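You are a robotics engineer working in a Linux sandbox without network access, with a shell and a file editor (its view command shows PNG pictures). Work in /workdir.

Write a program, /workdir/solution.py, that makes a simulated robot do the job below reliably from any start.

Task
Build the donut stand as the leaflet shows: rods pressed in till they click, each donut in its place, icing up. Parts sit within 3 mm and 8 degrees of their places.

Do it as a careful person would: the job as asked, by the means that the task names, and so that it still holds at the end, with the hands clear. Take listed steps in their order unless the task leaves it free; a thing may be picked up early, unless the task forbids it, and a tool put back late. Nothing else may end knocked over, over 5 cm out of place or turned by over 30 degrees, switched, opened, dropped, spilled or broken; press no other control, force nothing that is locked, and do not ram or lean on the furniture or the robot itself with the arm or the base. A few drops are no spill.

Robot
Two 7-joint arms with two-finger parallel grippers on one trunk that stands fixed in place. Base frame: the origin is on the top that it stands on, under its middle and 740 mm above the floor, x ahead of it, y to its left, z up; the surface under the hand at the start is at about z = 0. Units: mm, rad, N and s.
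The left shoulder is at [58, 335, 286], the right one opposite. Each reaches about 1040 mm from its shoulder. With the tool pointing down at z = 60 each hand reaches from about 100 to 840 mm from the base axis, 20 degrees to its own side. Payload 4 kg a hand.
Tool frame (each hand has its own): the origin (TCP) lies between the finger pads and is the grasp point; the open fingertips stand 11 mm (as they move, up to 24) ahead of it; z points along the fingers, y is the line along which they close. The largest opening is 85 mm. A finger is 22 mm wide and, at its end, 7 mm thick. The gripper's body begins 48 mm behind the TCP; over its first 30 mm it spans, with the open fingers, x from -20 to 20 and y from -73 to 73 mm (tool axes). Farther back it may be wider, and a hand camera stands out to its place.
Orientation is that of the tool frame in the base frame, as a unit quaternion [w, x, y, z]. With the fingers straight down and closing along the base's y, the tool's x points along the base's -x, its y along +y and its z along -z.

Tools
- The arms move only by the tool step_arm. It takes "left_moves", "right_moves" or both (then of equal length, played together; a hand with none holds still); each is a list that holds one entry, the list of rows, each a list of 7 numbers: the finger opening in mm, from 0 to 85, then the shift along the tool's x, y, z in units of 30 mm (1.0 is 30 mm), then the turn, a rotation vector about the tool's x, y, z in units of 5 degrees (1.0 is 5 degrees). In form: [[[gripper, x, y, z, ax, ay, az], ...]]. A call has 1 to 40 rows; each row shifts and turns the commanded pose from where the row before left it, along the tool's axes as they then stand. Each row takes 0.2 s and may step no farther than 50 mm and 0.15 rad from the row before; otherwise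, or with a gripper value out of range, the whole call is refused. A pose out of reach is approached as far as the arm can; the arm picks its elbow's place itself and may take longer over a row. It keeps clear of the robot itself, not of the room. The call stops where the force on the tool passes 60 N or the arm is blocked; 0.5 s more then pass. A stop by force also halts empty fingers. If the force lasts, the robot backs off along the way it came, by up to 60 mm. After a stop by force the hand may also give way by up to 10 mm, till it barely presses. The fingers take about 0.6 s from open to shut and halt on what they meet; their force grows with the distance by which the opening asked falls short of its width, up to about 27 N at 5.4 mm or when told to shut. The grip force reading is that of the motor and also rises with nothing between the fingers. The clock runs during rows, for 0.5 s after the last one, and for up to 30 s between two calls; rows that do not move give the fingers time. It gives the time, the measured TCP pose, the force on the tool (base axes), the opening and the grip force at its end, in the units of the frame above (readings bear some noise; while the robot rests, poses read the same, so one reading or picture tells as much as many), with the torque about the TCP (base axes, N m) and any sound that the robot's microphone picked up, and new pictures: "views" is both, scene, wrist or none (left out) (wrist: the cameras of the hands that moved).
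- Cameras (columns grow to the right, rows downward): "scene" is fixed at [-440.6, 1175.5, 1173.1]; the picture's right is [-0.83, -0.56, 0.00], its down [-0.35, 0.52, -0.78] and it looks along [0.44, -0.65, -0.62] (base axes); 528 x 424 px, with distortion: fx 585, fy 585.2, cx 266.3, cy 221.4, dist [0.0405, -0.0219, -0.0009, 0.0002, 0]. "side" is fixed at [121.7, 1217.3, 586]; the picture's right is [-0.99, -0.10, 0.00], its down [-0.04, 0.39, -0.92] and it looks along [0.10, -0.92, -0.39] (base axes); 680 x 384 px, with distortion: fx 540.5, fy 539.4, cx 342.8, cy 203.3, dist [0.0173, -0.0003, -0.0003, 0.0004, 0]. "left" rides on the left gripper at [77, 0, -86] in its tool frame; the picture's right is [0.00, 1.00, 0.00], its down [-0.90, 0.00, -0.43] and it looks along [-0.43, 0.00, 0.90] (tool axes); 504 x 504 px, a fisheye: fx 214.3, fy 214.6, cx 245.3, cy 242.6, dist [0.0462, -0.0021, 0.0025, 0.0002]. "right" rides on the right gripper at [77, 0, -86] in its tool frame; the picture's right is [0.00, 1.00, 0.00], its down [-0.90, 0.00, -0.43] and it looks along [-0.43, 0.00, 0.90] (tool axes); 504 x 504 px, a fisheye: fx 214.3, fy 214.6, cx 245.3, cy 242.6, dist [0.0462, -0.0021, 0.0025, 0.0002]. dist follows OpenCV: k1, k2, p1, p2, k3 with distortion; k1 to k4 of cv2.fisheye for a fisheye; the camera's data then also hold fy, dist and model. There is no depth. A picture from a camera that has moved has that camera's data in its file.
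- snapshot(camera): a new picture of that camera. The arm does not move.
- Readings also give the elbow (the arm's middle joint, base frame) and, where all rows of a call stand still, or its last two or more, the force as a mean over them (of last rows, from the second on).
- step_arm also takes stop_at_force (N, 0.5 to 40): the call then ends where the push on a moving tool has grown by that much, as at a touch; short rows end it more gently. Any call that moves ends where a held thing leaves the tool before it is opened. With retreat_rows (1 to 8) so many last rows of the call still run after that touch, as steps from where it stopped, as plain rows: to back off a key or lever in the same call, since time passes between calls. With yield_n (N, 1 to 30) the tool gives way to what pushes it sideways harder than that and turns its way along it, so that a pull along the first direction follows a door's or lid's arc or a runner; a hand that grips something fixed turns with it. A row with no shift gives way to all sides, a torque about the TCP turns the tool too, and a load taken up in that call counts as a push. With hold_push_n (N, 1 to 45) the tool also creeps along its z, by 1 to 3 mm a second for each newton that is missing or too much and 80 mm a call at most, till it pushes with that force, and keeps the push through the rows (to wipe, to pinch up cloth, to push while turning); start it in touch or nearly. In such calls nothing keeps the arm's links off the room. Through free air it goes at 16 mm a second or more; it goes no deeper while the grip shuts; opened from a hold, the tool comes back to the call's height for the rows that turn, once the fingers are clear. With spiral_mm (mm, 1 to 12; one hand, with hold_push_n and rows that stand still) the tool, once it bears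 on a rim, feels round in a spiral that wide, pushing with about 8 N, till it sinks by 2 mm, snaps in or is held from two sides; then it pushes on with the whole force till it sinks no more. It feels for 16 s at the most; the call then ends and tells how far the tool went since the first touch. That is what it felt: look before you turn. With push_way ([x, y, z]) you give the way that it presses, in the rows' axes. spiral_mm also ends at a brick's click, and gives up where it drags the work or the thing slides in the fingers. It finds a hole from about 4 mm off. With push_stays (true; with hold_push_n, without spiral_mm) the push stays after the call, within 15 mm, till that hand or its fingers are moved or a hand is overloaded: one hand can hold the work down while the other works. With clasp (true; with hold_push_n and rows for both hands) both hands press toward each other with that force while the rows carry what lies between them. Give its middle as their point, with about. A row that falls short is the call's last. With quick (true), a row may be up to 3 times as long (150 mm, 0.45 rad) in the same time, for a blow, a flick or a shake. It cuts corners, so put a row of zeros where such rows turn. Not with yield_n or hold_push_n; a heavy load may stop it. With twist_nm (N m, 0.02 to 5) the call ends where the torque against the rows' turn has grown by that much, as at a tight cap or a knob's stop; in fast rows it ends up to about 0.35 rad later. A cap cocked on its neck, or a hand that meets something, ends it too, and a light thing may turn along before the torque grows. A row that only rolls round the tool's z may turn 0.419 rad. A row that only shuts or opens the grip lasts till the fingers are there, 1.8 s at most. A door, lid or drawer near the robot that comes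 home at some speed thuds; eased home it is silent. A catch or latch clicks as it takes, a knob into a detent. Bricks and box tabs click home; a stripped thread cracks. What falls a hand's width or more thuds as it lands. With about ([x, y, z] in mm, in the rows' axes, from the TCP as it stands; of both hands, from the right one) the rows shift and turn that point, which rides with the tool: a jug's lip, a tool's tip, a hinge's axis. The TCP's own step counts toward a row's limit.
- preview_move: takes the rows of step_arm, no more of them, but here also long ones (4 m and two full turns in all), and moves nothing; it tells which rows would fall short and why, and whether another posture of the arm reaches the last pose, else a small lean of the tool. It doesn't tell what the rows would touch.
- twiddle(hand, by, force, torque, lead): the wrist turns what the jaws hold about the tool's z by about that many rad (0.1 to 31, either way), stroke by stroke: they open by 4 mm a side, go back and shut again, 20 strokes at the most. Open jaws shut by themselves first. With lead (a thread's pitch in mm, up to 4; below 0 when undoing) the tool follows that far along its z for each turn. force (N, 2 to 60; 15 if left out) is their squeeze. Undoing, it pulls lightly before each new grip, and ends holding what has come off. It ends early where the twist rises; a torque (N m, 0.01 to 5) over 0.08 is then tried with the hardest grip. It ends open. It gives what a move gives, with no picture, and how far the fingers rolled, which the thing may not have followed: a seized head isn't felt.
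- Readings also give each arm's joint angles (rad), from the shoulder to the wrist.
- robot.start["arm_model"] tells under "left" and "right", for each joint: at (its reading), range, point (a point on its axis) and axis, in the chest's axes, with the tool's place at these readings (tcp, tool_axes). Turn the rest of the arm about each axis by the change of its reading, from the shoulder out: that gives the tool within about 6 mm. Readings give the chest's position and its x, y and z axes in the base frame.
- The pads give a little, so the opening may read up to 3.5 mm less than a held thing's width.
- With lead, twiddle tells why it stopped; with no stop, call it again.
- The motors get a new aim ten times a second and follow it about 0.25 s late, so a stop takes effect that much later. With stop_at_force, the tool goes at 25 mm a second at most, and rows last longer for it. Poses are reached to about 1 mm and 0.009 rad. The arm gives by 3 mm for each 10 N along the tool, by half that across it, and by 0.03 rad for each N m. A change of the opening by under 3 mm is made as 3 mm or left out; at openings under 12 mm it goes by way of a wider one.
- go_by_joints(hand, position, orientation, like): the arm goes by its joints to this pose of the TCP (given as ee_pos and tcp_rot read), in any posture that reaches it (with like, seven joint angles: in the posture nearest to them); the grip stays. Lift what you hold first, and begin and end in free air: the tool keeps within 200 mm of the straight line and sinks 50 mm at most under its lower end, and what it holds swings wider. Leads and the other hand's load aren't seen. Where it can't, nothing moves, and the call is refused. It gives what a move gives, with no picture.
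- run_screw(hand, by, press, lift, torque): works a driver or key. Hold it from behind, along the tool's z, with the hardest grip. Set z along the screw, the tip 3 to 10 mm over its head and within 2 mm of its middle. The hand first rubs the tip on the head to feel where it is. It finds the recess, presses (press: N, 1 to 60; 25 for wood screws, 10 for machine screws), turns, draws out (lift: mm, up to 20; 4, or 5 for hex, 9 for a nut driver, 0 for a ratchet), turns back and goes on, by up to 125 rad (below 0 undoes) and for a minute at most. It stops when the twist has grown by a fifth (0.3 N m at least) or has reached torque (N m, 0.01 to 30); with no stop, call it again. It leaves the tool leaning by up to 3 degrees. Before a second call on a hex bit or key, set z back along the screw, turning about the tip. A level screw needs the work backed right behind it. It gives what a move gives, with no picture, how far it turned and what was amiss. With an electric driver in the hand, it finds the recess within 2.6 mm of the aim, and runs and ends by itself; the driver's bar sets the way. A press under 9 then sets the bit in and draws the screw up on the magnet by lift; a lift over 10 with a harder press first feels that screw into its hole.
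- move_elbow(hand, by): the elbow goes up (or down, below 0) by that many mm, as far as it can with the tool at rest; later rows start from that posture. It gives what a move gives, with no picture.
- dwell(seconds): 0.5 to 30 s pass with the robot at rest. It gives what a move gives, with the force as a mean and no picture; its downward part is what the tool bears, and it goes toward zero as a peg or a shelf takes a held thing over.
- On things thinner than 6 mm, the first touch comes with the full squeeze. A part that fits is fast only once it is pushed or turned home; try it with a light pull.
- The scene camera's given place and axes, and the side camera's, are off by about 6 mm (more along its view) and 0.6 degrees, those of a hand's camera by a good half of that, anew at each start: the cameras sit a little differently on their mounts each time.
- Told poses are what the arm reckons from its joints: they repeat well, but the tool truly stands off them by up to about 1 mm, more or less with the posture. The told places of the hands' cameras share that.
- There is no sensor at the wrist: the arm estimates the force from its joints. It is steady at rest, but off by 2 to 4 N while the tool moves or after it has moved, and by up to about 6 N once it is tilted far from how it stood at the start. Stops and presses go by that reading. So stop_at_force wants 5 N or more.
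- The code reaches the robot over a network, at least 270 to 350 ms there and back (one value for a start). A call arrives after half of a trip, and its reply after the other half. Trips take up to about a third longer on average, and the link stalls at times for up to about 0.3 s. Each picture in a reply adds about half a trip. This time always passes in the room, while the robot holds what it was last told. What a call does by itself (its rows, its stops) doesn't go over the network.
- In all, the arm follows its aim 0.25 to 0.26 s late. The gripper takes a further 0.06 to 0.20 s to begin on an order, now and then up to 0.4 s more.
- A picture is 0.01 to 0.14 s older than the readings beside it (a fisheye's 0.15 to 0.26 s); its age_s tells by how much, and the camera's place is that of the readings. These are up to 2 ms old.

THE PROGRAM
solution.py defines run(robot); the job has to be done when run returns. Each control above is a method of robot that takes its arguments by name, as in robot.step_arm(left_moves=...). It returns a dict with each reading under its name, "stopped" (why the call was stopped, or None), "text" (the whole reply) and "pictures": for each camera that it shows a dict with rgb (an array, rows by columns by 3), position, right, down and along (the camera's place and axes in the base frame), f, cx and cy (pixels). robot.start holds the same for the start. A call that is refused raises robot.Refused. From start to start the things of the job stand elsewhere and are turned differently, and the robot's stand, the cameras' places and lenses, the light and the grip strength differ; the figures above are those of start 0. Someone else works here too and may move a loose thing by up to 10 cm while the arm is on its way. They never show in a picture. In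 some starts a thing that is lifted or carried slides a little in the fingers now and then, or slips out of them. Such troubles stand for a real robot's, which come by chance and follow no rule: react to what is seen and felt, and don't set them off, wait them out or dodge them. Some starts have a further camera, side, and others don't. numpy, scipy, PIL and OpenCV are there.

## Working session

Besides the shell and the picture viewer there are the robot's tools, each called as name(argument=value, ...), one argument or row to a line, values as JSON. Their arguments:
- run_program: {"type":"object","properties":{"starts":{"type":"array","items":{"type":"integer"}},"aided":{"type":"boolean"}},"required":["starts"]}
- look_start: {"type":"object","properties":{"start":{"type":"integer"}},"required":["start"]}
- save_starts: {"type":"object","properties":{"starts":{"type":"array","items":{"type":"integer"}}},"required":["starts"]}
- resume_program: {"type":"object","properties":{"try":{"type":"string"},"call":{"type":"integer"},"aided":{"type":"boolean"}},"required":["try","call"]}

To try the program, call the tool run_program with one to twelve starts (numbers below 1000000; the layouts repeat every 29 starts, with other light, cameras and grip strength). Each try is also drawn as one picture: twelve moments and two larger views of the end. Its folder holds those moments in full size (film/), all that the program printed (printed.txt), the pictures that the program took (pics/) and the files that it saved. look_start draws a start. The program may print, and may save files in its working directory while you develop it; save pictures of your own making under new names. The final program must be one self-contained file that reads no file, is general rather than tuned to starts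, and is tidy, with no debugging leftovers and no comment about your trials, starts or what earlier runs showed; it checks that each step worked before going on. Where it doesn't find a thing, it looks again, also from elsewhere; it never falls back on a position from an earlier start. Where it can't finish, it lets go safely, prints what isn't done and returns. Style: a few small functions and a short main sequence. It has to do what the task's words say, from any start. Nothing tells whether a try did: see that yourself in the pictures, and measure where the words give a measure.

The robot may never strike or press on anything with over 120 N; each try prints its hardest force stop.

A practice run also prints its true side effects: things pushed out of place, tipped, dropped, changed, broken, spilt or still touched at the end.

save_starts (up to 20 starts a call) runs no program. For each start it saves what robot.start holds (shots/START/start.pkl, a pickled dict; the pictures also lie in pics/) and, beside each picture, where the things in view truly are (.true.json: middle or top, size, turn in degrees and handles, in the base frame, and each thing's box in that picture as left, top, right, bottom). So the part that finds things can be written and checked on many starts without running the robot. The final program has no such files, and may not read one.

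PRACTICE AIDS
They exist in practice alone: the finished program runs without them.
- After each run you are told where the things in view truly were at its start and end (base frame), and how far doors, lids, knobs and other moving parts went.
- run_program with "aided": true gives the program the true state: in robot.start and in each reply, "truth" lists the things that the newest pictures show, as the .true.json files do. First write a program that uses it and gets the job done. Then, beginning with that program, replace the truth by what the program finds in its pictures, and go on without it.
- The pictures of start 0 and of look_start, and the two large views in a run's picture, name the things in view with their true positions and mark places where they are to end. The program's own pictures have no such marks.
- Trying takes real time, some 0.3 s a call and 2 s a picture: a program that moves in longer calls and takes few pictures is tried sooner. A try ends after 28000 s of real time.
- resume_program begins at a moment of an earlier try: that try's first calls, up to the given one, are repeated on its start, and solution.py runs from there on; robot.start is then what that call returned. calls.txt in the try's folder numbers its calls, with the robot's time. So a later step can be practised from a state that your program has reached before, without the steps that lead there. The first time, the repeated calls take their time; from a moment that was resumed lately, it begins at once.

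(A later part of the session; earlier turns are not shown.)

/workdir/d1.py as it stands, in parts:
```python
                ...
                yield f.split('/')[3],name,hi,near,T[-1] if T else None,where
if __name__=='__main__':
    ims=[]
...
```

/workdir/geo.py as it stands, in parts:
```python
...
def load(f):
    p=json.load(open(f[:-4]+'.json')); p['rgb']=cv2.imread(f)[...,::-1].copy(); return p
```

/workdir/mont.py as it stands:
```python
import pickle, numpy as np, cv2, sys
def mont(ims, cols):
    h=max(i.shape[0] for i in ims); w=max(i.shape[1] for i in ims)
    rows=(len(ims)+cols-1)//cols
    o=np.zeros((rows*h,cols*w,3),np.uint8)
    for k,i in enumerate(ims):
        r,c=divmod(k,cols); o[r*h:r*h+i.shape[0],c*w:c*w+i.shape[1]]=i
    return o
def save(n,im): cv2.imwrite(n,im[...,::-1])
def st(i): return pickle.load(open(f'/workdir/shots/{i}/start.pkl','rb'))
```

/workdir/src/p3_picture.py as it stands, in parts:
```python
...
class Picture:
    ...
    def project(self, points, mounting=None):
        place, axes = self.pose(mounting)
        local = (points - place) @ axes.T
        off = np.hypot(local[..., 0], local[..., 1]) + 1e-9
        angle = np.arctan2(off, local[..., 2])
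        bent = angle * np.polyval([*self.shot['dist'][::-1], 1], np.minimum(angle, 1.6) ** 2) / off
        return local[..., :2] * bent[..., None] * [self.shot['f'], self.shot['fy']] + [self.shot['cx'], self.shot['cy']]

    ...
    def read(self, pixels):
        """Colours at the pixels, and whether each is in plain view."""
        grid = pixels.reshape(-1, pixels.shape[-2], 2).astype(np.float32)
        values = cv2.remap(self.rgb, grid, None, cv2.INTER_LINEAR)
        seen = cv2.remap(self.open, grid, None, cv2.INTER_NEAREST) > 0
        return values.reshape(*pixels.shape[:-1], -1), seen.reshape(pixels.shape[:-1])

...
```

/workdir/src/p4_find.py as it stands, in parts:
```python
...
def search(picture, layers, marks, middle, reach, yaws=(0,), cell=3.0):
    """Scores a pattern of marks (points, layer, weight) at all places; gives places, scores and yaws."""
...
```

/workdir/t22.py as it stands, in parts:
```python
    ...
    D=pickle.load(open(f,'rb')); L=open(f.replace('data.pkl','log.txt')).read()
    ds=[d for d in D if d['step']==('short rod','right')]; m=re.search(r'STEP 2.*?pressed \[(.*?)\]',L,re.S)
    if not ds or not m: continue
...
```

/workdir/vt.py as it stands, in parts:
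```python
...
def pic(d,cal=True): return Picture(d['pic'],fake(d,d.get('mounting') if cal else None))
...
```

```bash
cd /workdir && cat src/p9_main.py src/dbg.py
```

```text
# ---------------------------------------------------------------- making mishaps good


def stand_back(bench):
    """Sets the load down where it lay, or in its place in the rack."""
    load, name = bench.load, bench.load.part.name
    home = bench.in_rack(name) if load.part.home else load.part
    way = carry(bench, home, load.grasp)
    if home.home:
        load.bring(home.foot + 60 * UP)
        bench.measure('rack', bench.look(load.arm))
        home = bench.in_rack(name)
    if home.kind == 'rod':
        touch_down(load, at(bench.rack, [home.home[0] + 16, home.home[1], RACK_TOP]))
    thread(load, home.foot + 12 * UP, 17 if home.home else 12, above=16)
    release(bench)
    bench.loose.append(home)
    way.leave(load.arm)


def free_hand(bench):
    """Gets the working hand empty and above everything; a load that can't go back is let go where it touches down."""
    arm = bench.arms[bench.busy]
    bench.mishap = arm.point
    try:
        arm.rise()
        if arm.load:
            bench.setbacks[bench.load.part.name, arm.side, bench.load.grasp.pitch] += 1
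            stand_back(bench)
    except Trouble as trouble:
        print(f'Freeing the hand: {trouble}.')
        note('TROUBLE again', trouble)
        if arm.load:
            arm.sink(bench.load.foot()[2])
            release(bench)
        arm.rise()


def look_again(bench, name):
    """Finds the loose parts anew, and the base and the rack if they have been moved; gives the pictures."""
    for pictures in look_over(bench, bench.setbacks[name] // 2):
        for which, frame in (('base', bench.base), ('rack', bench.rack)):
            bench.measure(which, min(pictures, key=lambda picture: apart(picture.pose()[0], frame)), least=5)
        if take_stock(bench, pictures):
            break
    return pictures


def views_of(bench, spot, offsets):
    """Pictures from above a spot, with the camera aside by each of the offsets."""
    def plan(side, yaw, height):
        turn = attitude(yaw)
        points = [spot + offset - turn.apply([77, 0, height]) for offset in offsets]
        gap = min(gap_at(point, turn, 85, bench.blocks()) for point in points)
        return min(best_posture(side, points, turn)[1], (gap - 25) / 50) - height / 1000, side, turn, points

    plans = itertools.starmap(plan, itertools.product(SIGN, ALL_ROUND, (115, 165, 230)))
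    _, side, turn, points = max(plans, key=lambda p: p[0])
    arm = bench.use(side)
    if not arm.jump(aloft(side, points[0], turn, 290), turn, points):
        raise Trouble('no hand gets above it')
    pictures = [arm.look() for point in points if arm.move(point)]
    arm.rise()
    return pictures


def meeting(cameras, points):
    """Where the sight lines from the cameras through the points meet."""
    across = [np.eye(3) - np.outer(sight, sight) for sight in unit(np.subtract(points, cameras))]
    return np.linalg.solve(sum(across), sum(plane @ camera for plane, camera in zip(across, cameras)))


def find_fallen_rod(bench, pictures, name):
    """The rod as it lies on the bench or leans on something, if it does."""
    length, others = KIT[name][2], bench.parts_but(name)
    hints = [spot_bar(p.behind(others), length, np.array([270, p.pose()[0][1], 14]), 260) for p in pictures]
    for score, frame in sorted((hint for hint in hints if hint[0] > 0.33), key=lambda hint: -hint[0])[:2]:
        middle = at(frame, [0, 0, 14])
        views = views_of(bench, middle, spin(frame[2]).apply([[0, -70, 0], [0, 70, 0]]))
        scores, (first, second) = zip(*(spot_bar_ends(view.behind(others), length, middle) for view in views))
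        second = second if (first[1] - first[0]) @ (second[1] - second[0]) > 0 else second[::-1]
        foot, top = (meeting([view.pose()[0] for view in views], ends) for ends in zip(first, second))
        note('lies', score, frame, scores, foot, top, np.linalg.norm(top - foot))
        axis = unit((top - foot) * [1, 1, abs(top - foot)[2] > 11])
        if min(scores) > 0.45 and -40 < np.linalg.norm(top - foot) - length < 15 and abs(axis[2]) < 0.75:
            return Part(name, (foot + top - length * axis) / 2, bearing_of(axis), axis)
    return None


def measure_stray(bench, name, spot):
    """The finial or sign as it stands or lies about a spot, if it is there."""
    others, spot = bench.parts_but(name), np.array([*spot[:2], 20])
    views = [view.behind(others) for view in views_of(bench, spot, circle(90, 4))]
    score, middle, turn = climb(views, name, climb(views, name, spot, 16)[1], 2)
    axis, yaw, home = turn.apply(UP), bearing_of(turn.apply([1, 0, 0])), bench.in_rack(name)
    note('stray', name, score, middle, axis, yaw)
    if score < 0.65:
        return None
    if axis[2] < 0.75:
        return Part(name, middle - (18.5 if name == 'sign' else 11) * axis, bearing_of(axis), axis)
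    if apart(middle, home.foot) < 6 and (name == 'sign' or np.cos(np.radians(yaw - home.yaw)) > 0.97):
        return home
    return Part(name, np.array([*middle[:2], bench.floor(middle)]), yaw)


def find_stray(bench, pictures, name):
    """Looks for a finial or the sign that may have fallen; if it lies, it is stood up first."""
    hints = [(*spot_stray(p.behind(bench.parts_but(name)), name, bench.mishap), p.pose()[0]) for p in pictures]
    hints.sort(key=lambda hint: apart(hint[1], hint[2]) / 1000 - hint[0])
    part = next(filter(None, (measure_stray(bench, name, frame) for _, frame, _ in hints[:2])), None)
    if part and part.lying:
        bench.update(part)
        part = measure_stray(bench, name, stand_up(bench, name))
        if not part or part.lying:
            raise Trouble('it did not stay standing')
    return part


def stand_up(bench, name):
    """Stands a finial or the sign that lies on a free, level spot; gives that spot."""
    spots = [Part(name, spot) for spot in (*at(bench.rack, [[x, 0, RACK_TOP] for x in (-75, 0, 75)]), *bench.tray[::4])]
    spot = min(spots, key=lambda spot: min((choice[0] for choice in options(bench, spot)), default=np.inf))
    take(bench, spot)
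    arm, way = bench.load.arm, carry(bench, spot, bench.load.grasp)
    arm.sink(way.clear[2] - way.low[2] + 6)
    release(bench)
    way.leave(arm)
    return spot.foot


def turn_over(bench, donut):
    """Stands a donut on its rim on the tray, takes a new hold with the hand more upright, and tips it on from there."""
    def headings(spot):
        return [way.heading for way in setting(arm.side, spot, upright, [], bench.blocks())]

    take(bench, donut)
    arm, pitch = bench.load.arm, bench.load.grasp.pitch
    middle = bench.load.inside + attitude(0, pitch).inv().apply(donut.height / 2 * UP)
    leaning, upright = (Grasp(p, [22, 0, 27] - attitude(0, p).apply(middle), donut.width, 13) for p in (pitch + 90, pitch + 52))
    free = [Part(donut.name, spot) for spot in bench.tray if all(apart(spot, part.foot) > 70 for part in bench.loose)]
    spot = max(free or [donut], key=lambda spot: len(headings(spot)))
    leaning.headings = headings(spot)
    way = carry(bench, spot, leaning)
    arm.move(way.low, 10)
    if not arm.rows_through([upright.pose(spot, way.heading)]):
        raise Trouble('there is no room to turn it over')
    arm.grip(leaning.opening)
    arm.glide(*upright.pose(spot, way.heading))
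    shut_gently(arm)
    arm.move(arm.aim + 8 * UP)
    arm.glide(way.low + 8 * UP, way.turn)
    arm.move(way.low + 3 * UP)
    release(bench)
    way.leave(arm)


def make_good(bench, name, place):
    """Looks again after a mishap. A fallen rod is stood back in the rack; else it is there, or loose in its bush."""
    pictures = look_again(bench, name)
    for donut in [part for part in bench.loose if part.name == 'dough'][:1]:
        turn_over(bench, donut)
        look_again(bench, name)
    if KIT[name][0] == 'rod':
        standing = bench.in_rack(name) if bench.setbacks[name] % 2 else bench.goal(name, place)
        rod = find_fallen_rod(bench, pictures, name) or standing
        bench.update(rod)
        if rod.lying:
            take(bench, bench.in_rack(name))
            stand_back(bench)
    elif KIT[name][0] in ('finial', 'sign'):
        bench.update(find_stray(bench, pictures, name) or bench.in_rack(name))


# ---------------------------------------------------------------- the job


def do_step(bench, name, place):
    """Builds one part in; after a mishap it frees the hand, looks again and begins anew."""
    done = len(bench.built)
    for attempt in range(8):
        try:
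            if attempt:
                make_good(bench, name, place)
            take(bench, bench.goal(name, place))
            build_in(bench, place)
        except Trouble as trouble:
            print(f'The {name} ({place}): {trouble}.')
            note('TROUBLE', trouble)
            bench.setbacks[name] += 1
            free_hand(bench)
        if len(bench.built) > done:
            return
    raise Trouble(f'the {name} could not be built in')


def run(robot):
    bench = Bench(robot)
    try:
        survey(bench)
        for name, place in STEPS:
            do_step(bench, name, place)
    except Trouble as trouble:
        print(f'Stopped: {trouble}. Not done:', ', '.join(f'{n} ({p})' for n, p in STEPS[len(bench.built):]))
    else:
        print('The donut stand is built.')
    for arm in bench.arms.values():
        arm.park()




import pickle as _pk, traceback as _tb
_LOG=open('log.txt','w'); _DATA=[]; _S={'n':0,'t':0,'bench':None}
_SKIP=('chest','ee_pos','tcp_rot','wrist_force','ft_torque','gripper_width','finger_force','time_s','elbow','joint angles','joints allow','mean force')
def _f(a):
    if isinstance(a,(np.ndarray,list,tuple)): return '['+' '.join(_f(x) for x in a)+']'
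    return f'{a:.2f}' if isinstance(a,(float,np.floating)) else str(a)
def _r(v): return ' '.join(f'{x:.1f}' for x in v)
def note(*a): _LOG.write(f"#{_S['n']} t{_S['t']:.0f} "+' '.join(_f(x) for x in a)+'\n'); _LOG.flush()
class _Spy:
    def __init__(s,r): s.r=r; s.start=r.start; s.Refused=r.Refused
    def __getattr__(s,k):
        def call(**kw):
            try: rep=getattr(s.r,k)(**kw)
            except s.Refused as e: _S['n']+=1; note('REFUSED',k,e); raise
            _S['n']+=1; _S['t']=rep.get('time_s',_S['t']); _S['truth']=rep.get('truth')
            if k!='snapshot':
                x=' | '.join(l.split('; the comm')[0] for l in rep['text'].split('\n') if l.strip() and not any(q in l for q in _SKIP))
                side=kw.get('hand') or ('left' if 'left_moves' in kw else 'right' if 'right_moves' in kw else _S['bench'].busy)
                if k!='preview_move': note(' .',k[:4],side[0],_r(rep[side+'_ee_pos']),'F',_r(rep[side+'_wrist_force']),'w',rep[side+'_gripper_width'],rep[side+'_finger_force'],_r(rep[side+'_joint angles'])+' e%.0f'%rep[side+'_elbow'][2],x[:400])
                else: note(' . preview',x[:200])
            return rep
        return call
_look=Arm.look
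def _spy_look(arm):
    p=_look(arm); b=_S['bench']
    _DATA.append(dict(n=_S['n'],side=arm.side,pic=p.shot,point=arm.point,turn=arm.turn.as_quat(),width=arm.width,mounting=arm.mounting.copy(),truth=_S['truth'],base=b.base,rack=b.rack,
        loose=[(q.name,q.foot.copy(),q.yaw) for q in b.loose],built=[(q.name,q.foot.copy(),q.yaw) for q in b.built],step=_S.get('step')))
    note('picture',len(_DATA)-1)
    return p
Arm.look=_spy_look
_init=Bench.__init__
def _spy_init(b,r): _init(b,r); _S['bench']=b
Bench.__init__=_spy_init
_STATES={}
def _state(b):
    P=lambda ps:[(q.name,q.foot.tolist(),float(q.yaw)) for q in ps]
    return dict(arms={k:(a.aim.tolist(),a.facing.as_quat().tolist(),float(a.opening),a.mounting.tolist()) for k,a in b.arms.items()},
        base=b.base.tolist(),rack=b.rack.tolist(),busy=b.busy,loose=P(b.loose),built=P(b.built),fences=[tuple(map(float,f)) for f in b.fences],tray=[t.tolist() for t in b.tray])
_do=do_step
_FIRST=len(RESUME[1]['built']) if RESUME else 0
def do_step(b,name,place):
    k=_S['k']=_S.get('k',-1)+1
    if k<_FIRST or COUNT and k>=_FIRST+COUNT: return
    _S['step']=(name,place); _STATES[len(b.built)]=(_S['n'],_state(b)); _pk.dump(_STATES,open('states.pkl','wb'))
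    note('STEP',len(b.built),name,place)
    if RESUME and len(RESUME)>2 and k==_FIRST:
        for a in b.arms.values(): a.aim,a.facing,a.opening=a.point,a.turn,float(np.clip(a.width,0,85))
        b.busy=RESUME[2]; b.setbacks[name]+=1
        try: free_hand(b); make_good(b,name,place)
        except Trouble as t: note('TROUBLE',t); free_hand(b)
    return _do(b,name,place)
if RESUME:
    _S['n']=RESUME[0]
    def survey(b):
        st=RESUME[1]
        for k,(aim,q,o,m) in st['arms'].items():
            a=b.arms[k]; a.aim,a.facing,a.opening=np.array(aim),Rot.from_quat(q),o; a.mounting[:]=m
        b.base,b.rack,b.busy,b.fences=np.array(st['base']),np.array(st['rack']),st['busy'],st['fences']
        b.tray=[np.array(t) for t in st.get('tray',[])]
        b.loose,b.built=([Part(n,np.array(f),y) for n,f,y in st[k]] for k in ('loose','built'))
_run=run
def run(robot):
    try: _run(_Spy(robot))
    except Exception: print(_tb.format_exc()[-900:])
    finally: _pk.dump(_DATA,open('data.pkl','wb'))
```

```bash
cd /workdir && for s in 106 107 108 109; do echo "== $s"; grep "TROUBLE\|stray\|TRUE\|FORCED" runs/048_start$s/log.txt | cut -c1-200; done
```

```text
== 106
#352 t705 TROUBLE it slipped out of the fingers
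#705 t1366 FORCED [288.30 -190.60 254.40]
#705 t1366 TROUBLE forced drop
#725 t1413 stray rose 0.78 [301.46 -126.08 16.14] [-0.23 0.28 -0.93] 46.25
#725 t1413 TRUE [([299.0, -124.0, 31.0], -90.0, 0)]
#725 t1413 TROUBLE it is not to be seen, or no hand has room at it
#746 t1471 stray rose 0.83 [301.04 -120.14 15.57] [-0.22 -0.26 -0.94] 118.44
#746 t1471 TRUE [([299.0, -124.0, 31.0], -90.0, 0)]
#746 t1471 TROUBLE it is not to be seen, or no hand has room at it
#767 t1530 stray rose 0.81 [300.95 -119.63 18.13] [-0.22 -0.23 -0.95] 132.14
#767 t1530 TRUE [([299.0, -124.0, 31.0], -90.0, 0)]
#767 t1530 TROUBLE it is not to be seen, or no hand has room at it
#788 t1588 stray rose 0.78 [302.58 -125.34 10.64] [-0.31 0.24 -0.92] 52.76
#788 t1588 TRUE [([299.0, -124.0, 31.0], -90.0, 0)]
#788 t1588 TROUBLE it is not to be seen, or no hand has room at it
#809 t1646 stray rose 0.81 [301.77 -125.28 16.45] [-0.28 0.21 -0.94] 46.81
#809 t1646 TRUE [([299.0, -124.0, 31.0], -90.0, 0)]
#809 t1646 TROUBLE it is not to be seen, or no hand has room at it
#832 t1702 stray rose 0.84 [300.46 -120.13 16.66] [-0.21 -0.30 -0.93] 119.91
#832 t1702 TRUE [([299.0, -124.0, 31.0], -90.0, 0)]
#832 t1702 TROUBLE it is not to be seen, or no hand has room at it
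#853 t1760 stray rose 0.80 [296.71 -120.86 1.89] [0.26 -0.08 0.96] -91.26
#853 t1760 TRUE [([299.0, -124.0, 31.0], -90.0, 0)]
#918 t1880 FORCED [277.50 -218.60 251.60]
#918 t1880 TROUBLE forced drop
#939 t1933 stray horseshoe 1.34 [330.62 -256.14 33.54] [0.82 -0.53 -0.22] -122.17
#939 t1933 TRUE [([348.0, -268.0, 30.0], -123.0, 95)]
#939 t1933 TROUBLE it is not to be seen, or no hand has room at it
#960 t1985 stray horseshoe 1.36 [330.65 -256.69 33.07] [0.83 -0.52 -0.21] -123.12
#960 t1985 TRUE [([348.0, -268.0, 30.0], -123.0, 95)]
#960 t1985 TROUBLE it is not to be seen, or no hand has room at it
#981 t2038 stray horseshoe 1.32 [330.65 -256.18 33.98] [0.82 -0.55 -0.15] -124.30
#981 t2038 TRUE [([348.0, -268.0, 30.0], -123.0, 95)]
#1020 t2137 stray horseshoe 0.20 [210.90 270.18 3.41] [-0.85 0.11 0.52] -79.32
#1020 t2137 TRUE [([453.0, 78.0, 8.0], 105.0, 101)]
#1020 t2137 TROUBLE it did not stay standing
#1040 t2188 stray horseshoe 0.97 [433.28 77.21 10.06] [0.94 0.14 -0.30] -82.70
#1040 t2188 TRUE [([453.0, 78.0, 8.0], 105.0, 101)]
#1040 t2188 TROUBLE it is not to be seen, or no hand has room at it
#1060 t2238 stray horseshoe 0.97 [435.02 69.25 9.16] [0.93 0.31 -0.21] -72.84
#1060 t2238 TRUE [([453.0, 78.0, 8.0], 105.0, 101)]
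#1060 t2238 TROUBLE it is not to be seen, or no hand has room at it
#1082 t2287 stray horseshoe 0.98 [433.34 77.25 11.53] [0.96 0.14 -0.23] 97.70
#1082 t2287 TRUE [([453.0, 78.0, 8.0], 105.0, 101)]
#1082 t2287 TROUBLE it is not to be seen, or no hand has room at it
#1102 t2337 stray horseshoe 0.99 [434.56 71.81 3.78] [0.95 0.31 0.05] -71.95
#1102 t2337 TRUE [([453.0, 78.0, 8.0], 105.0, 101)]
#1102 t2337 TROUBLE it is not to be seen, or no hand has room at it
== 107
#619 t1215 FORCED [283.40 -490.40 253.70]
#619 t1215 TROUBLE forced drop
#640 t1267 stray rose 1.08 [256.61 -488.05 32.38] [0.96 -0.28 -0.01] -106.04
#640 t1267 TRUE [([275.0, -495.0, 30.0], -109.0, 95)]
#678 t1347 stray rose 0.76 [229.75 267.61 10.87] [-0.11 0.14 -0.98] -106.70
#678 t1347 TRUE [([231.0, 269.0, 36.0], 13.0, 0)]
#678 t1347 TROUBLE it did not stay standing
#699 t1398 stray rose 1.12 [453.83 343.42 18.27] [-0.99 0.03 0.15] 93.61
#699 t1398 TRUE [([231.0, 269.0, 36.0], 13.0, 0)]
#699 t1398 TROUBLE it is not to be seen, or no hand has room at it
#720 t1445 stray rose 1.11 [455.25 346.25 12.55] [-0.93 -0.06 0.36] 107.37
#720 t1445 TRUE [([231.0, 269.0, 36.0], 13.0, 0)]
#720 t1445 TROUBLE it is not to be seen, or no hand has room at it
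#741 t1492 stray rose 1.11 [454.96 346.15 11.62] [-0.93 -0.04 0.36] 104.58
#741 t1492 TRUE [([231.0, 269.0, 36.0], 13.0, 0)]
#741 t1492 TROUBLE it is not to be seen, or no hand has room at it
#762 t1540 stray rose 1.09 [454.82 346.36 10.46] [-0.99 -0.04 0.16] 84.31
#762 t1540 TRUE [([231.0, 269.0, 36.0], 13.0, 0)]
#762 t1540 TROUBLE it is not to be seen, or no hand has room at it
#783 t1588 stray rose 1.09 [452.20 343.75 21.48] [-1.00 0.02 0.07] 90.96
#783 t1588 TRUE [([231.0, 269.0, 36.0], 13.0, 0)]
#783 t1588 TROUBLE it is not to be seen, or no hand has room at it
#804 t1634 stray rose 1.08 [455.84 345.85 10.59] [-0.93 0.03 0.37] 71.34
#804 t1634 TRUE [([231.0, 269.0, 36.0], 13.0, 0)]
#804 t1634 TROUBLE it is not to be seen, or no hand has room at it
== 108
#229 t468 TROUBLE it does not go in
#756 t1416 FORCED [236.10 -141.30 254.10]
#756 t1416 TROUBLE forced drop
#776 t1466 stray rose 1.09 [154.28 -99.57 15.15] [-0.85 0.50 -0.13] 60.99
#776 t1466 TRUE [([139.0, -88.0, 10.0], 58.0, 95)]
#776 t1466 TROUBLE it is not to be seen, or no hand has room at it
#796 t1520 stray rose 1.07 [154.48 -99.28 12.31] [-0.86 0.50 -0.06] 60.58
#796 t1520 TRUE [([139.0, -88.0, 10.0], 58.0, 95)]
#796 t1520 TROUBLE it is not to be seen, or no hand has room at it
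#816 t1574 stray rose 1.08 [154.76 -99.01 11.10] [-0.86 0.49 -0.10] 64.74
#816 t1574 TRUE [([139.0, -88.0, 10.0], 58.0, 95)]
#816 t1574 TROUBLE it is not to be seen, or no hand has room at it
#836 t1628 stray rose 1.05 [154.67 -99.56 17.87] [-0.85 0.50 -0.17] 60.83
#836 t1628 TRUE [([139.0, -88.0, 10.0], 58.0, 95)]
#836 t1628 TROUBLE it is not to be seen, or no hand has room at it
#856 t1683 stray rose 1.09 [154.99 -99.26 13.25] [-0.88 0.48 0.03] 61.44
#856 t1683 TRUE [([139.0, -88.0, 10.0], 58.0, 95)]
#856 t1683 TROUBLE it is not to be seen, or no hand has room at it
#876 t1738 stray rose 1.12 [155.60 -99.36 12.62] [-0.87 0.49 -0.01] 60.44
#876 t1738 TRUE [([139.0, -88.0, 10.0], 58.0, 95)]
#876 t1738 TROUBLE it is not to be seen, or no hand has room at it
#896 t1795 stray rose 1.06 [155.23 -99.70 13.24] [0.04 0.04 -1.00] 51.10
#896 t1795 TRUE [([139.0, -88.0, 10.0], 58.0, 95)]
#896 t1795 TROUBLE it is not to be seen, or no hand has room at it
== 109
#637 t1220 FORCED [215.10 -256.10 255.20]
#637 t1220 TROUBLE forced drop
#658 t1289 TROUBLE no hand gets above it
#679 t1354 TROUBLE no hand gets above it
#700 t1406 stray rose 0.61 [193.24 -224.64 22.82] [0.84 0.48 0.23] -66.07
#700 t1406 TRUE [([191.0, -228.0, 51.0], -179.0, 0)]
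#712 t1441 TROUBLE no hand gets above it
#733 t1510 TROUBLE no hand gets above it
#754 t1567 TROUBLE no hand gets above it
#775 t1632 TROUBLE no hand gets above it
#796 t1697 TROUBLE no hand gets above it
```

```bash
cd /workdir && cat vt.py; cat tr.py; cat lg.sh; cat seg.sh; cat crop.py; cat d8.py
```

```text
import glob,pickle,types,time
for _f in sorted(glob.glob('/workdir/src/p[1-5]*_*.py')): exec(open(_f).read())
from mont import mont,save,st
def fake(d,mounting=None):
    return types.SimpleNamespace(mounting=np.zeros(6) if mounting is None else mounting,width=d['width'],point=d['point'],turn=Rot.from_quat(d['turn']),side=d['side'])
def sets(pat='runs/01[01]_start*/data.pkl'):
    for f in sorted(glob.glob(pat)):
        D=pickle.load(open(f,'rb')); T={}
        for d in D:
            for t in d['truth'] or []: T[(t['name'],tuple(t['centre']))]=t
        yield f.split('/')[1],D,list(T.values())
def startsets():
    import lay
    for i in range(29):
        s=st(i); D=[]
        for side in SIGN:
            w,x,y,z=s[side+'_tcp_rot']; D.append(dict(tag='start',side=side,pic=s['pictures'][side],point=np.array(s[side+'_ee_pos']),turn=[x,y,z,w],width=85))
        yield i,D,lay.truth(i)

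def pic(d,cal=True): return Picture(d['pic'],fake(d,d.get('mounting') if cal else None))
def data(run): return pickle.load(open(glob.glob(f'/workdir/runs/{run}*/data.pkl')[0],'rb'))
import glob,re,sys
for f in sorted(glob.glob(f'/workdir/runs/{sys.argv[1]}*/log.txt')):
    L=open(f).read().split('\n'); step=None; out=[]; n=0; tg=0; felt=[]; extra=0
    for l in L:
        if ' STEP ' in l: step=' '.join(l.split()[3:]); n+=1
        if ' grip ' in l: tg=float(l.split()[1][1:])
        if ' felt ' in l and l.split()[3]!='49': felt.append(l.split()[3])
        if ' tried ' in l and '[0.00 0.00 0.00]' not in l: extra+=1
        if 'TROUBLE' in l: out.append(f"\n    {l.split()[0]} [{step}:{l.split('TROUBLE')[1][:60]} +{float(l.split()[1][1:])-tg:.0f}s]")
        elif 'thud' in l: out.append(f"\n    {l.split()[0]} thud ({step})")
    print(f.split('/')[3],n,'regrips',felt,'extra tries',extra,''.join(out[:12]))
#!/bin/bash
# short log of the last (or given) run
cd /workdir; L=$(ls -d runs/${1:-*}* | tail -1); echo $L
grep -v ' \. dwel\| \. step\|picture\| \. go_b\| \. preview every' $L/log.txt | cut -c1-${2:-200}; grep 'heard' $L/log.txt | grep -v snap | cut -c1-200; tail -n 3 $L/log.txt | cut -c1-300; cat $L/printed.txt
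#!/bin/bash
# seg.sh RUN FROM TO : log lines by call number
awk -v a=$2 -v b=$3 '{n=substr($1,2)+0} n>=a && n<=b' /workdir/runs/$1*/log.txt | grep -v 'preview every' | sed -E 's/ (-?[0-9]\.[0-9] ){7}e[0-9]+//; s/stopped in row/stop/; s/the force on the tool changed by as much as was asked/force/; s/ \((right|left) hand\)//' | cut -c1-${4:-170}
# crop.py RUN k1,k2,... [half] [scale] [cols] : crops round a point ahead of the TCP
import sys
from vt import *
from PIL import Image
D=data(sys.argv[1]); ks=[int(k) for k in sys.argv[2].split(',')]
half=int(sys.argv[3]) if len(sys.argv)>3 else 100; sc=float(sys.argv[4]) if len(sys.argv)>4 else 2; cols=int(sys.argv[5]) if len(sys.argv)>5 else 4
ims=[]
for k in ks:
    d=D[k]; p=pic(d); u,v=p.project(d['point']+Rot.from_quat(d['turn']).apply([0,0,50])).astype(int)
    u=np.clip(u,half,504-half); v=np.clip(v,half,504-half)
    im=(255*(d['pic']['rgb'][v-half:v+half,u-half:u+half]/255.)**0.8).astype(np.uint8)
    im=cv2.resize(im,None,fx=sc,fy=sc,interpolation=cv2.INTER_CUBIC); cv2.putText(im,str(k),(4,18),0,0.6,(255,255,0),2); ims.append(im)
Image.fromarray(mont(ims,min(cols,len(ims)))).save('v/a.png')
from d1 import *
ims=[]
for k,(run,name,hi,near,T,where) in enumerate(drops(['047','039'])):
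    if not near: continue
    H=sorted((spot_stray(p,name,where) for p in map(pic,hi)),key=lambda f:-f[0])
    if T:
        if apart(H[0][1],T['centre'])>40: print(run[4:],name,'WRONG',[(round(s,2),round(apart(f,T['centre']))) for s,f in H])
        print(round(apart(where,T['centre'])),end=' ')
    else:
        print('\n',run[4:],where.round(),[(round(s,2),f[:2].round().tolist()) for s,f in H])
        p=min(map(pic,hi),key=lambda p:apart(p.pose()[0],where)); _,rgb,seen=p.plan(np.array([*where[:2],14]),210,1.5); im=np.ascontiguousarray((255*(np.clip(rgb,0,255)/255)**0.7).astype(np.uint8))
        for j,(s,f) in enumerate(H): cv2.circle(im,tuple(((f[:2]-where[:2])/1.5+140).round().astype(int).tolist()),3,[(255,0,0),(255,255,0),(0,255,255)][j],-1)
        ims.append(im[::-1])
Image.fromarray(mont(ims,5)).save('v/a.png')
```

```bash
cd /workdir && ./seg.sh 048_start109 636 712 210 | head -90
```

```text
#636 t1218  . step l 214.6 -256.6 255.1 F 0.9 -0.8 0.4 w 22.90 27.70 
#637 t1220  . step l 215.1 -256.1 255.2 F 0.6 -1.0 1.7 w 31.70 0.10 heard: thud
#637 t1220 FORCED [215.10 -256.10 255.20]
#637 t1220 TROUBLE forced drop
#638 t1221  . step l 215.3 -256.0 289.8 F 1.4 -0.4 -0.2 w 31.70 0.00 
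#639 t1233  . go_b l 149.9 820.4 349.8 F 0.6 -1.2 0.0 w 31.70 0.10 
#640 t1236  . go_b r 330.5 -619.7 330.5 F 0.1 -2.7 -0.5 w 67.70 0.10 
#641 t1236 picture 85
#642 t1241  . go_b r 329.1 -199.7 330.7 F 1.9 -2.7 -0.1 w 67.70 0.00 
#643 t1241 picture 86
#644 t1247  . go_b r 149.5 -819.6 350.7 F 1.9 -1.7 0.1 w 67.70 0.20 
#645 t1252  . go_b l 330.1 219.7 330.0 F 1.8 1.1 2.5 w 31.70 0.10 
#646 t1252 picture 87
#646 t1252 base [-0.13 1.32 -0.10] 0.95
#646 t1252 rack [1.07 -1.12 -0.15] 1.00
#646 t1252 stock [288.01 -240.70 252.67] 19
#647 t1261  . go_b l 312.2 -157.1 289.9 F 2.3 1.8 0.7 w 31.70 0.10 
#648 t1261  . preview left hand would fall short: row 15, 16 (row 15: the arm would meet the other arm; short by 19.0 mm and 0.0 rad; another posture of the arm reaches the last pose)
#649 t1261  . preview left hand would fall short: row 4, 5 (row 4: the arm would meet the other arm; short by 45.0 mm and 0.0 rad; another posture of the arm reaches the last pose)
#650 t1268  . go_b l 419.9 279.9 379.6 F 0.3 -0.4 1.9 w 31.70 0.00 
#651 t1275  . go_b l 311.6 -157.0 289.6 F 3.4 1.0 1.4 w 31.70 0.20 
#652 t1275  . preview left hand would fall short: row 15, 16 (row 15: the arm would meet the other arm; short by 19.0 mm and 0.0 rad; another posture of the arm reaches the last pose)
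#653 t1282  . go_b l 420.1 280.3 380.4 F 2.9 -0.3 -1.4 w 31.70 0.00 
#654 t1282  . preview left hand would fall short: row 23, 24 (row 23: the arm would meet the other arm; short by 45.0 mm and 0.0 rad; another posture of the arm reaches the last pose)
#655 t1282  . preview left hand would fall short: row 21, 22, 23, 24, 25, 26, 27, 28 (row 21: joint 6, 7 at its end (1 is at the shoulder); short by 17.0 mm and 0.122 rad; another posture of the arm reaches the
#656 t1284  . go_b l 420.2 280.1 380.3 F 2.8 -0.3 -1.4 w 31.70 0.00 
#657 t1289  . go_b l 312.6 -157.2 289.4 F 1.1 1.2 1.3 w 31.70 0.00 
#658 t1289  . preview left hand would fall short: row 15, 16 (row 15: the arm would meet the other arm; short by 19.0 mm and 0.0 rad; another posture of the arm reaches the last pose)
#658 t1289 TROUBLE no hand gets above it
#659 t1291  . step l 312.8 -157.0 289.8 F 1.1 1.1 1.5 w 31.70 0.00 
#660 t1297  . go_b l 149.4 820.0 349.9 F 1.1 -0.4 0.4 w 31.70 0.10 
#661 t1300  . go_b r 260.2 -469.4 330.9 F -0.2 -3.3 0.8 w 67.70 0.20 
#662 t1300 picture 88
#663 t1307  . go_b r 260.4 -49.4 330.0 F 1.6 -3.6 0.9 w 67.70 0.00 
#664 t1307 picture 89
#665 t1314  . go_b r 149.5 -819.9 350.1 F 1.1 -0.7 0.9 w 67.70 0.00 
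#666 t1318  . go_b l 259.8 370.1 329.6 F 3.2 -0.4 1.6 w 31.70 0.00 
#667 t1318 picture 90
#667 t1318 base [0.49 -0.96 -0.20] 0.99
#667 t1318 rack [-0.24 -1.61 -0.11] 1.00
#667 t1318 stock [288.01 -240.70 252.67] 19
#668 t1326  . go_b l 319.7 -142.4 289.7 F 0.7 0.7 1.9 w 31.70 0.10 
#669 t1326  . preview left hand would fall short: row 16 (row 16: the arm would meet the other arm; short by 23.0 mm and 0.0 rad; another posture of the arm reaches the last pose)
#670 t1326  . preview left hand would fall short: row 4 (row 4: the arm would meet the other arm; short by 24.0 mm and 0.0 rad; another posture of the arm reaches the last pose)
#671 t1334  . go_b l 420.0 280.2 380.2 F 0.6 0.8 0.5 w 31.70 0.10 
#672 t1340  . go_b l 319.8 -141.8 289.3 F 2.4 1.5 2.8 w 31.70 0.10 
#673 t1340  . preview left hand would fall short: row 16 (row 16: the arm would meet the other arm; short by 23.0 mm and 0.0 rad; another posture of the arm reaches the last pose)
#674 t1347  . go_b l 419.5 280.1 380.2 F 0.6 -1.6 2.1 w 31.70 0.00 
#675 t1347  . preview left hand would fall short: row 23 (row 23: the arm would meet the other arm; short by 24.0 mm and 0.0 rad; another posture of the arm reaches the last pose)
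#676 t1347  . preview left hand would fall short: row 21, 22, 23, 24, 25, 26, 27, 28 (row 21: joint 6, 7 at its end (1 is at the shoulder); short by 12.0 mm and 0.087 rad; another posture of the arm reaches the
#677 t1349  . go_b l 419.6 279.8 380.2 F 0.5 -1.6 2.1 w 31.70 0.00 
#678 t1354  . go_b l 319.6 -142.3 290.0 F 1.6 -0.6 2.3 w 31.70 0.10 
#679 t1354  . preview left hand would fall short: row 16 (row 16: the arm would meet the other arm; short by 23.0 mm and 0.0 rad; another posture of the arm reaches the last pose)
#679 t1354 TROUBLE no hand gets above it
#680 t1356  . step l 319.9 -142.1 290.0 F 1.5 -0.3 2.2 w 31.70 0.10 
#681 t1365  . go_b l 150.0 820.0 350.0 F 0.2 -0.2 0.6 w 31.70 0.10 
#682 t1368  . go_b r 259.4 -469.8 330.1 F 0.2 -3.0 0.5 w 67.70 0.00 
#683 t1368 picture 91
#684 t1374  . go_b r 259.4 -49.9 330.5 F 2.0 -2.5 0.7 w 67.70 0.10 
#685 t1374 picture 92
#686 t1382  . go_b r 149.7 -820.0 349.8 F 1.5 -1.2 -0.7 w 67.70 0.00 
#687 t1386  . go_b l 259.7 369.9 330.0 F 1.9 0.5 0.5 w 31.70 0.00 
#688 t1386 picture 93
#688 t1386 base [0.76 -0.55 -0.24] 0.97
#688 t1386 rack [-0.00 -1.27 -0.13] 1.00
#688 t1386 stock [288.01 -240.70 252.67] 19
#689 t1393  . go_b l 309.7 -104.0 290.1 F 1.5 0.7 1.3 w 31.70 0.00 
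#691 t1395  . step l 310.2 -104.1 135.2 F 2.9 1.1 0.6 w 31.70 0.10 
#692 t1395 picture 94
#693 t1397  . step l 182.1 -104.2 135.1 F 2.3 2.0 0.7 w 31.70 0.00 
#694 t1397 picture 95
#695 t1400  . step l 182.4 -231.4 133.9 F 1.8 0.5 0.4 w 31.70 0.00 
#696 t1400 picture 96
#697 t1402  . step l 310.4 -231.9 134.9 F 1.0 -1.1 1.6 w 31.70 0.10 
#698 t1402 picture 97
#699 t1404  . step l 310.4 -231.5 220.0 F 1.4 -1.8 0.2 w 31.70 0.20 
#700 t1406  . step l 292.2 -190.2 290.2 F 1.5 -0.2 0.7 w 31.70 0.00 
#700 t1406 stray rose 0.61 [193.24 -224.64 22.82] [0.84 0.48 0.23] -66.07
#700 t1406 TRUE [([191.0, -228.0, 51.0], -179.0, 0)]
#701 t1414  . go_b l 321.2 -142.4 290.0 F 0.7 0.4 -0.2 w 31.70 0.10 
#702 t1414  . preview left hand would fall short: row 16 (row 16: the arm would meet the other arm; short by 22.0 mm and 0.0 rad; another posture of the arm reaches the last pose)
#703 t1414  . preview left hand would fall short: row 4 (row 4: the arm would meet the other arm; short by 23.0 mm and 0.0 rad; another posture of the arm reaches the last pose)
#704 t1421  . go_b l 419.6 280.1 380.1 F 1.1 -0.8 0.8 w 31.70 0.00 
#705 t1427  . go_b l 320.9 -142.3 289.8 F 2.4 2.2 1.7 w 31.70 0.00 
#706 t1427  . preview left hand would fall short: row 16 (row 16: the arm would meet the other arm; short by 22.0 mm and 0.0 rad; another posture of the arm reaches the last pose)
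#707 t1434  . go_b l 419.7 280.1 380.3 F 0.1 0.7 -0.1 w 31.70 0.10 
#708 t1434  . preview left hand would fall short: row 23 (row 23: the arm would meet the other arm; short by 23.0 mm and 0.0 rad; another posture of the arm reaches the last pose)
#709 t1434  . preview left hand would fall short: row 21, 22, 23, 24, 25, 26, 27, 28 (row 21: joint 6, 7 at its end (1 is at the shoulder); short by 12.0 mm and 0.087 rad; another posture of the arm reaches the
#710 t1436  . go_b l 419.9 279.8 380.2 F 0.0 0.7 0.0 w 31.70 0.00 
#711 t1441  . go_b l 320.0 -142.7 289.6 F 1.9 -0.5 0.2 w 31.70 0.10 
```

```bash
cd /workdir && ./seg.sh 048_start106 981 1020 200
```

```text
#981 t2038  . step l 362.1 -152.2 290.3 F 1.1 -2.2 1.6 w 31.20 0.10 
#981 t2038 stray horseshoe 1.32 [330.65 -256.18 33.98] [0.82 -0.55 -0.15] -124.30
#981 t2038 TRUE [([348.0, -268.0, 30.0], -123.0, 95)]
#981 t2038 take horseshoe right 55 23 0 0.70
#982 t2049  . go_b l 150.3 819.7 350.1 F 1.3 -2.0 2.7 w 31.20 0.00 
#983 t2051  . step r 149.7 -820.1 350.3 F 1.0 -0.3 -0.8 w 36.90 0.00 
#984 t2058  . go_b r 341.9 -263.9 242.7 F -0.3 -0.4 0.5 w 36.90 0.10 
#986 t2060  . step r 342.2 -263.7 111.6 F 0.2 -1.0 -0.1 w 36.90 0.10 
#987 t2062  . step r 342.4 -264.1 117.8 F 0.8 -0.5 0.1 w 36.90 0.10 
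#988 t2063  . step r 342.2 -263.9 117.4 F 0.6 -0.4 0.1 w 36.90 0.00 
#989 t2064  . step r 342.0 -263.8 102.7 F -0.7 1.5 0.9 w 36.90 0.10 
#990 t2065  . step r 342.3 -263.5 86.9 F -0.7 -1.2 -1.0 w 36.90 0.10 
#991 t2067  . step r 341.7 -264.7 55.9 F -0.2 -0.7 0.3 w 36.90 0.00 
#992 t2070  . step r 342.2 -264.4 44.0 F -0.7 -1.8 5.4 w 36.90 0.20 
#993 t2072  . step r 342.2 -264.6 47.9 F -0.1 -2.2 -0.9 w 36.90 0.10 
#994 t2074  . step r 342.3 -264.5 48.1 F -0.2 -2.2 -0.8 w 23.20 26.00 
#995 t2075  . dwel r 342.3 -264.5 48.1 F -0.3 -2.1 -1.0 w 23.20 25.50 
#995 t2075 grip 23.20 25.50 [0.21 -0.72 0.46]
#996 t2077  . step r 342.1 -264.2 72.9 F 1.6 -0.6 -1.6 w 23.20 25.20 
#997 t2078  . step r 342.1 -264.3 112.8 F 0.1 -0.7 -1.8 w 23.20 26.00 
#998 t2080  . step r 342.7 -264.3 243.5 F 0.5 1.4 0.1 w 23.20 26.20 
#998 t2080 set 140 0.44
#999 t2092  . go_b r 254.9 274.9 242.5 F 1.2 -1.1 -0.2 w 23.20 25.80 
#1001 t2094  . step r 255.4 275.0 107.5 F 0.8 -0.2 0.2 w 23.20 26.40 
#1002 t2098  . step r 254.6 275.2 29.8 F 1.1 -1.5 -0.7 w 23.20 25.30 
#1003 t2100  . step r 255.4 275.5 28.0 F 1.5 -1.3 4.8 w 23.20 26.20 stop 5: force
#1004 t2102  . step r 255.3 275.5 28.0 F 1.0 -0.1 0.7 w 37.20 0.00 
#1005 t2104  . step r 254.9 274.8 43.1 F 0.2 -0.8 -0.6 w 37.20 0.00 
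#1006 t2105  . step r 254.2 274.7 107.3 F 1.0 -1.0 -0.5 w 37.20 0.50 
#1007 t2107  . step r 254.8 275.1 242.5 F 1.6 -0.8 -1.5 w 37.20 0.10 
#1008 t2116  . go_b r 149.7 -820.3 350.0 F 0.3 0.6 -0.5 w 37.20 0.10 heard: thud
#1009 t2124  . go_b l 379.0 374.5 289.8 F 1.4 -1.2 2.1 w 31.20 0.10 
#1011 t2126  . step l 378.7 374.7 184.4 F 1.3 -3.7 1.0 w 31.20 0.00 
#1012 t2126 picture 165
#1013 t2128  . step l 252.2 375.0 184.9 F 1.5 -1.1 1.9 w 31.20 0.00 
#1014 t2128 picture 166
#1015 t2131  . step l 252.0 247.4 184.6 F 1.1 -0.2 3.0 w 31.20 0.00 
#1016 t2131 picture 167
#1017 t2134  . step l 379.0 247.7 185.2 F 2.4 0.0 1.4 w 31.20 0.00 
#1018 t2134 picture 168
#1019 t2136  . step l 378.7 248.1 220.5 F 0.0 -1.6 0.9 w 31.20 0.00 
#1020 t2137  . step l 378.3 247.9 290.4 F 0.5 -0.8 2.5 w 31.20 0.00 
#1020 t2137 stray horseshoe 0.20 [210.90 270.18 3.41] [-0.85 0.11 0.52] -79.32
#1020 t2137 TRUE [([453.0, 78.0, 8.0], 105.0, 101)]
#1020 t2137 TROUBLE it did not stay standing
```

```bash
cd /workdir && cat d7.py; cat d1.py; cat > d9.py <<'E'
from vt import *
from PIL import Image
import re,sys
def strays(run):
    "yields name, pictures, truth for each measure_stray in a run"
    for f in sorted(glob.glob(f'/workdir/runs/{run}*/log.txt')):
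        L=open(f).read().split('\n'); D=None; pics=[]
        for i,l in enumerate(L):
            if ' picture ' in l: pics.append(int(l.split()[-1]))
            if ' stray ' in l:
                D=D or pickle.load(open(f.replace('log.txt','data.pkl'),'rb'))
                name=l.split()[3]; T=eval(L[i+1].split('TRUE')[1]) if 'TRUE' in L[i+1] else []
                got=np.array(re.search(r'\[(.*?)\]',l).group(1).split(),float)
                yield f.split('/')[3],l.split()[0],name,[D[k] for k in pics[-4:]],(T[0] if T else None),got
if __name__=='__main__':
    ims=[]; want=[('048_start106','#725'),('048_start107','#678'),('048_start107','#699'),('048_start109','#700')]
    for run,n,name,ds,T,got in strays('048'):
        if (run,n) not in want: continue
        for d in ds:
            p=pic(d); u,v=p.project(got+[0,0,15]).astype(int); h=60; u=np.clip(u,h,504-h); v=np.clip(v,h,504-h)
            im=(255*(d['pic']['rgb'][v-h:v+h,u-h:u+h]/255.)**0.8).astype(np.uint8)
            ims.append(cv2.resize(im,None,fx=2.2,fy=2.2,interpolation=cv2.INTER_CUBIC))
    Image.fromarray(mont(ims,4)).save('v/a.png')
E
python3 d9.py
```

```text
from d1 import *
part=int(sys.argv[1]); 
for k,(run,name,hi,near,T,where) in enumerate(drops(sys.argv[2:])):
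    if not near or k%2!=part: continue
    sc,fr=max((spot_stray(p,name,[270,p.pose()[0][1]],260) for p in map(pic,hi)),key=lambda f:f[0])
    mid=np.array([*(T['centre'][:2] if T else where[:2]),20.0]); views=[pic(d) for d in near]
    s,p,R=climb(views,name,climb(views,name,np.array([*fr[:2],18]),12)[1],2); ax=R.apply(UP); c=p+21*ax
    print(run[4:],name[:4],'hint',round(sc,2),(fr[:2]-p[:2]).round(),'fit',round(s,2),(c-T['centre']).round() if T else p.round(),'tilt',np.degrees(np.arccos(ax[2])).round(),'yaw',bearing_of(R.apply([1,0,0])).round(),T and (T['tilt'],T['yaw']))
import sys,re
from vt import *
from PIL import Image
def drops(runs):
    for f in sorted(sum((glob.glob(f'/workdir/runs/{r}*/log.txt') for r in runs),[])):
        D=pickle.load(open(f.replace('log.txt','data.pkl'),'rb')); L=open(f).read().split('\n')
        for i,l in enumerate(L):
            if ' fell ' in l:
                n=int(l.split()[0][1:]); hi=[d for d in D if d['n']<=n][-3:]; name=hi[0]['step'][0]
                near=[d for d in D if d['n']>n and d['step'][0]==name][:4]
                T=[t for d in hi+near for t in d['truth'] or [] if name in t['name']]
                where=np.array([float(x) for x in re.findall(r'-?\d+\.\d+',l)[:3]])
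                yield f.split('/')[3],name,hi,near,T[-1] if T else None,where
if __name__=='__main__':
    ims=[]
    for run,name,hi,near,T,where in drops(sys.argv[1:]):
        print(run,name,len(near),T and (T['centre'],T['yaw'],T['tilt']))
        mid=np.array([*(T['centre'][:2] if T else where[:2]),14.0])
        for d in (near or hi)[:2]:
            _,rgb,_=pic(d).plan(mid,70,1.0); ims.append((255*(np.clip(rgb,0,255)/255)**0.8).astype(np.uint8)[::-1])
    Image.fromarray(mont(ims,8)).save('v/a.png')
```

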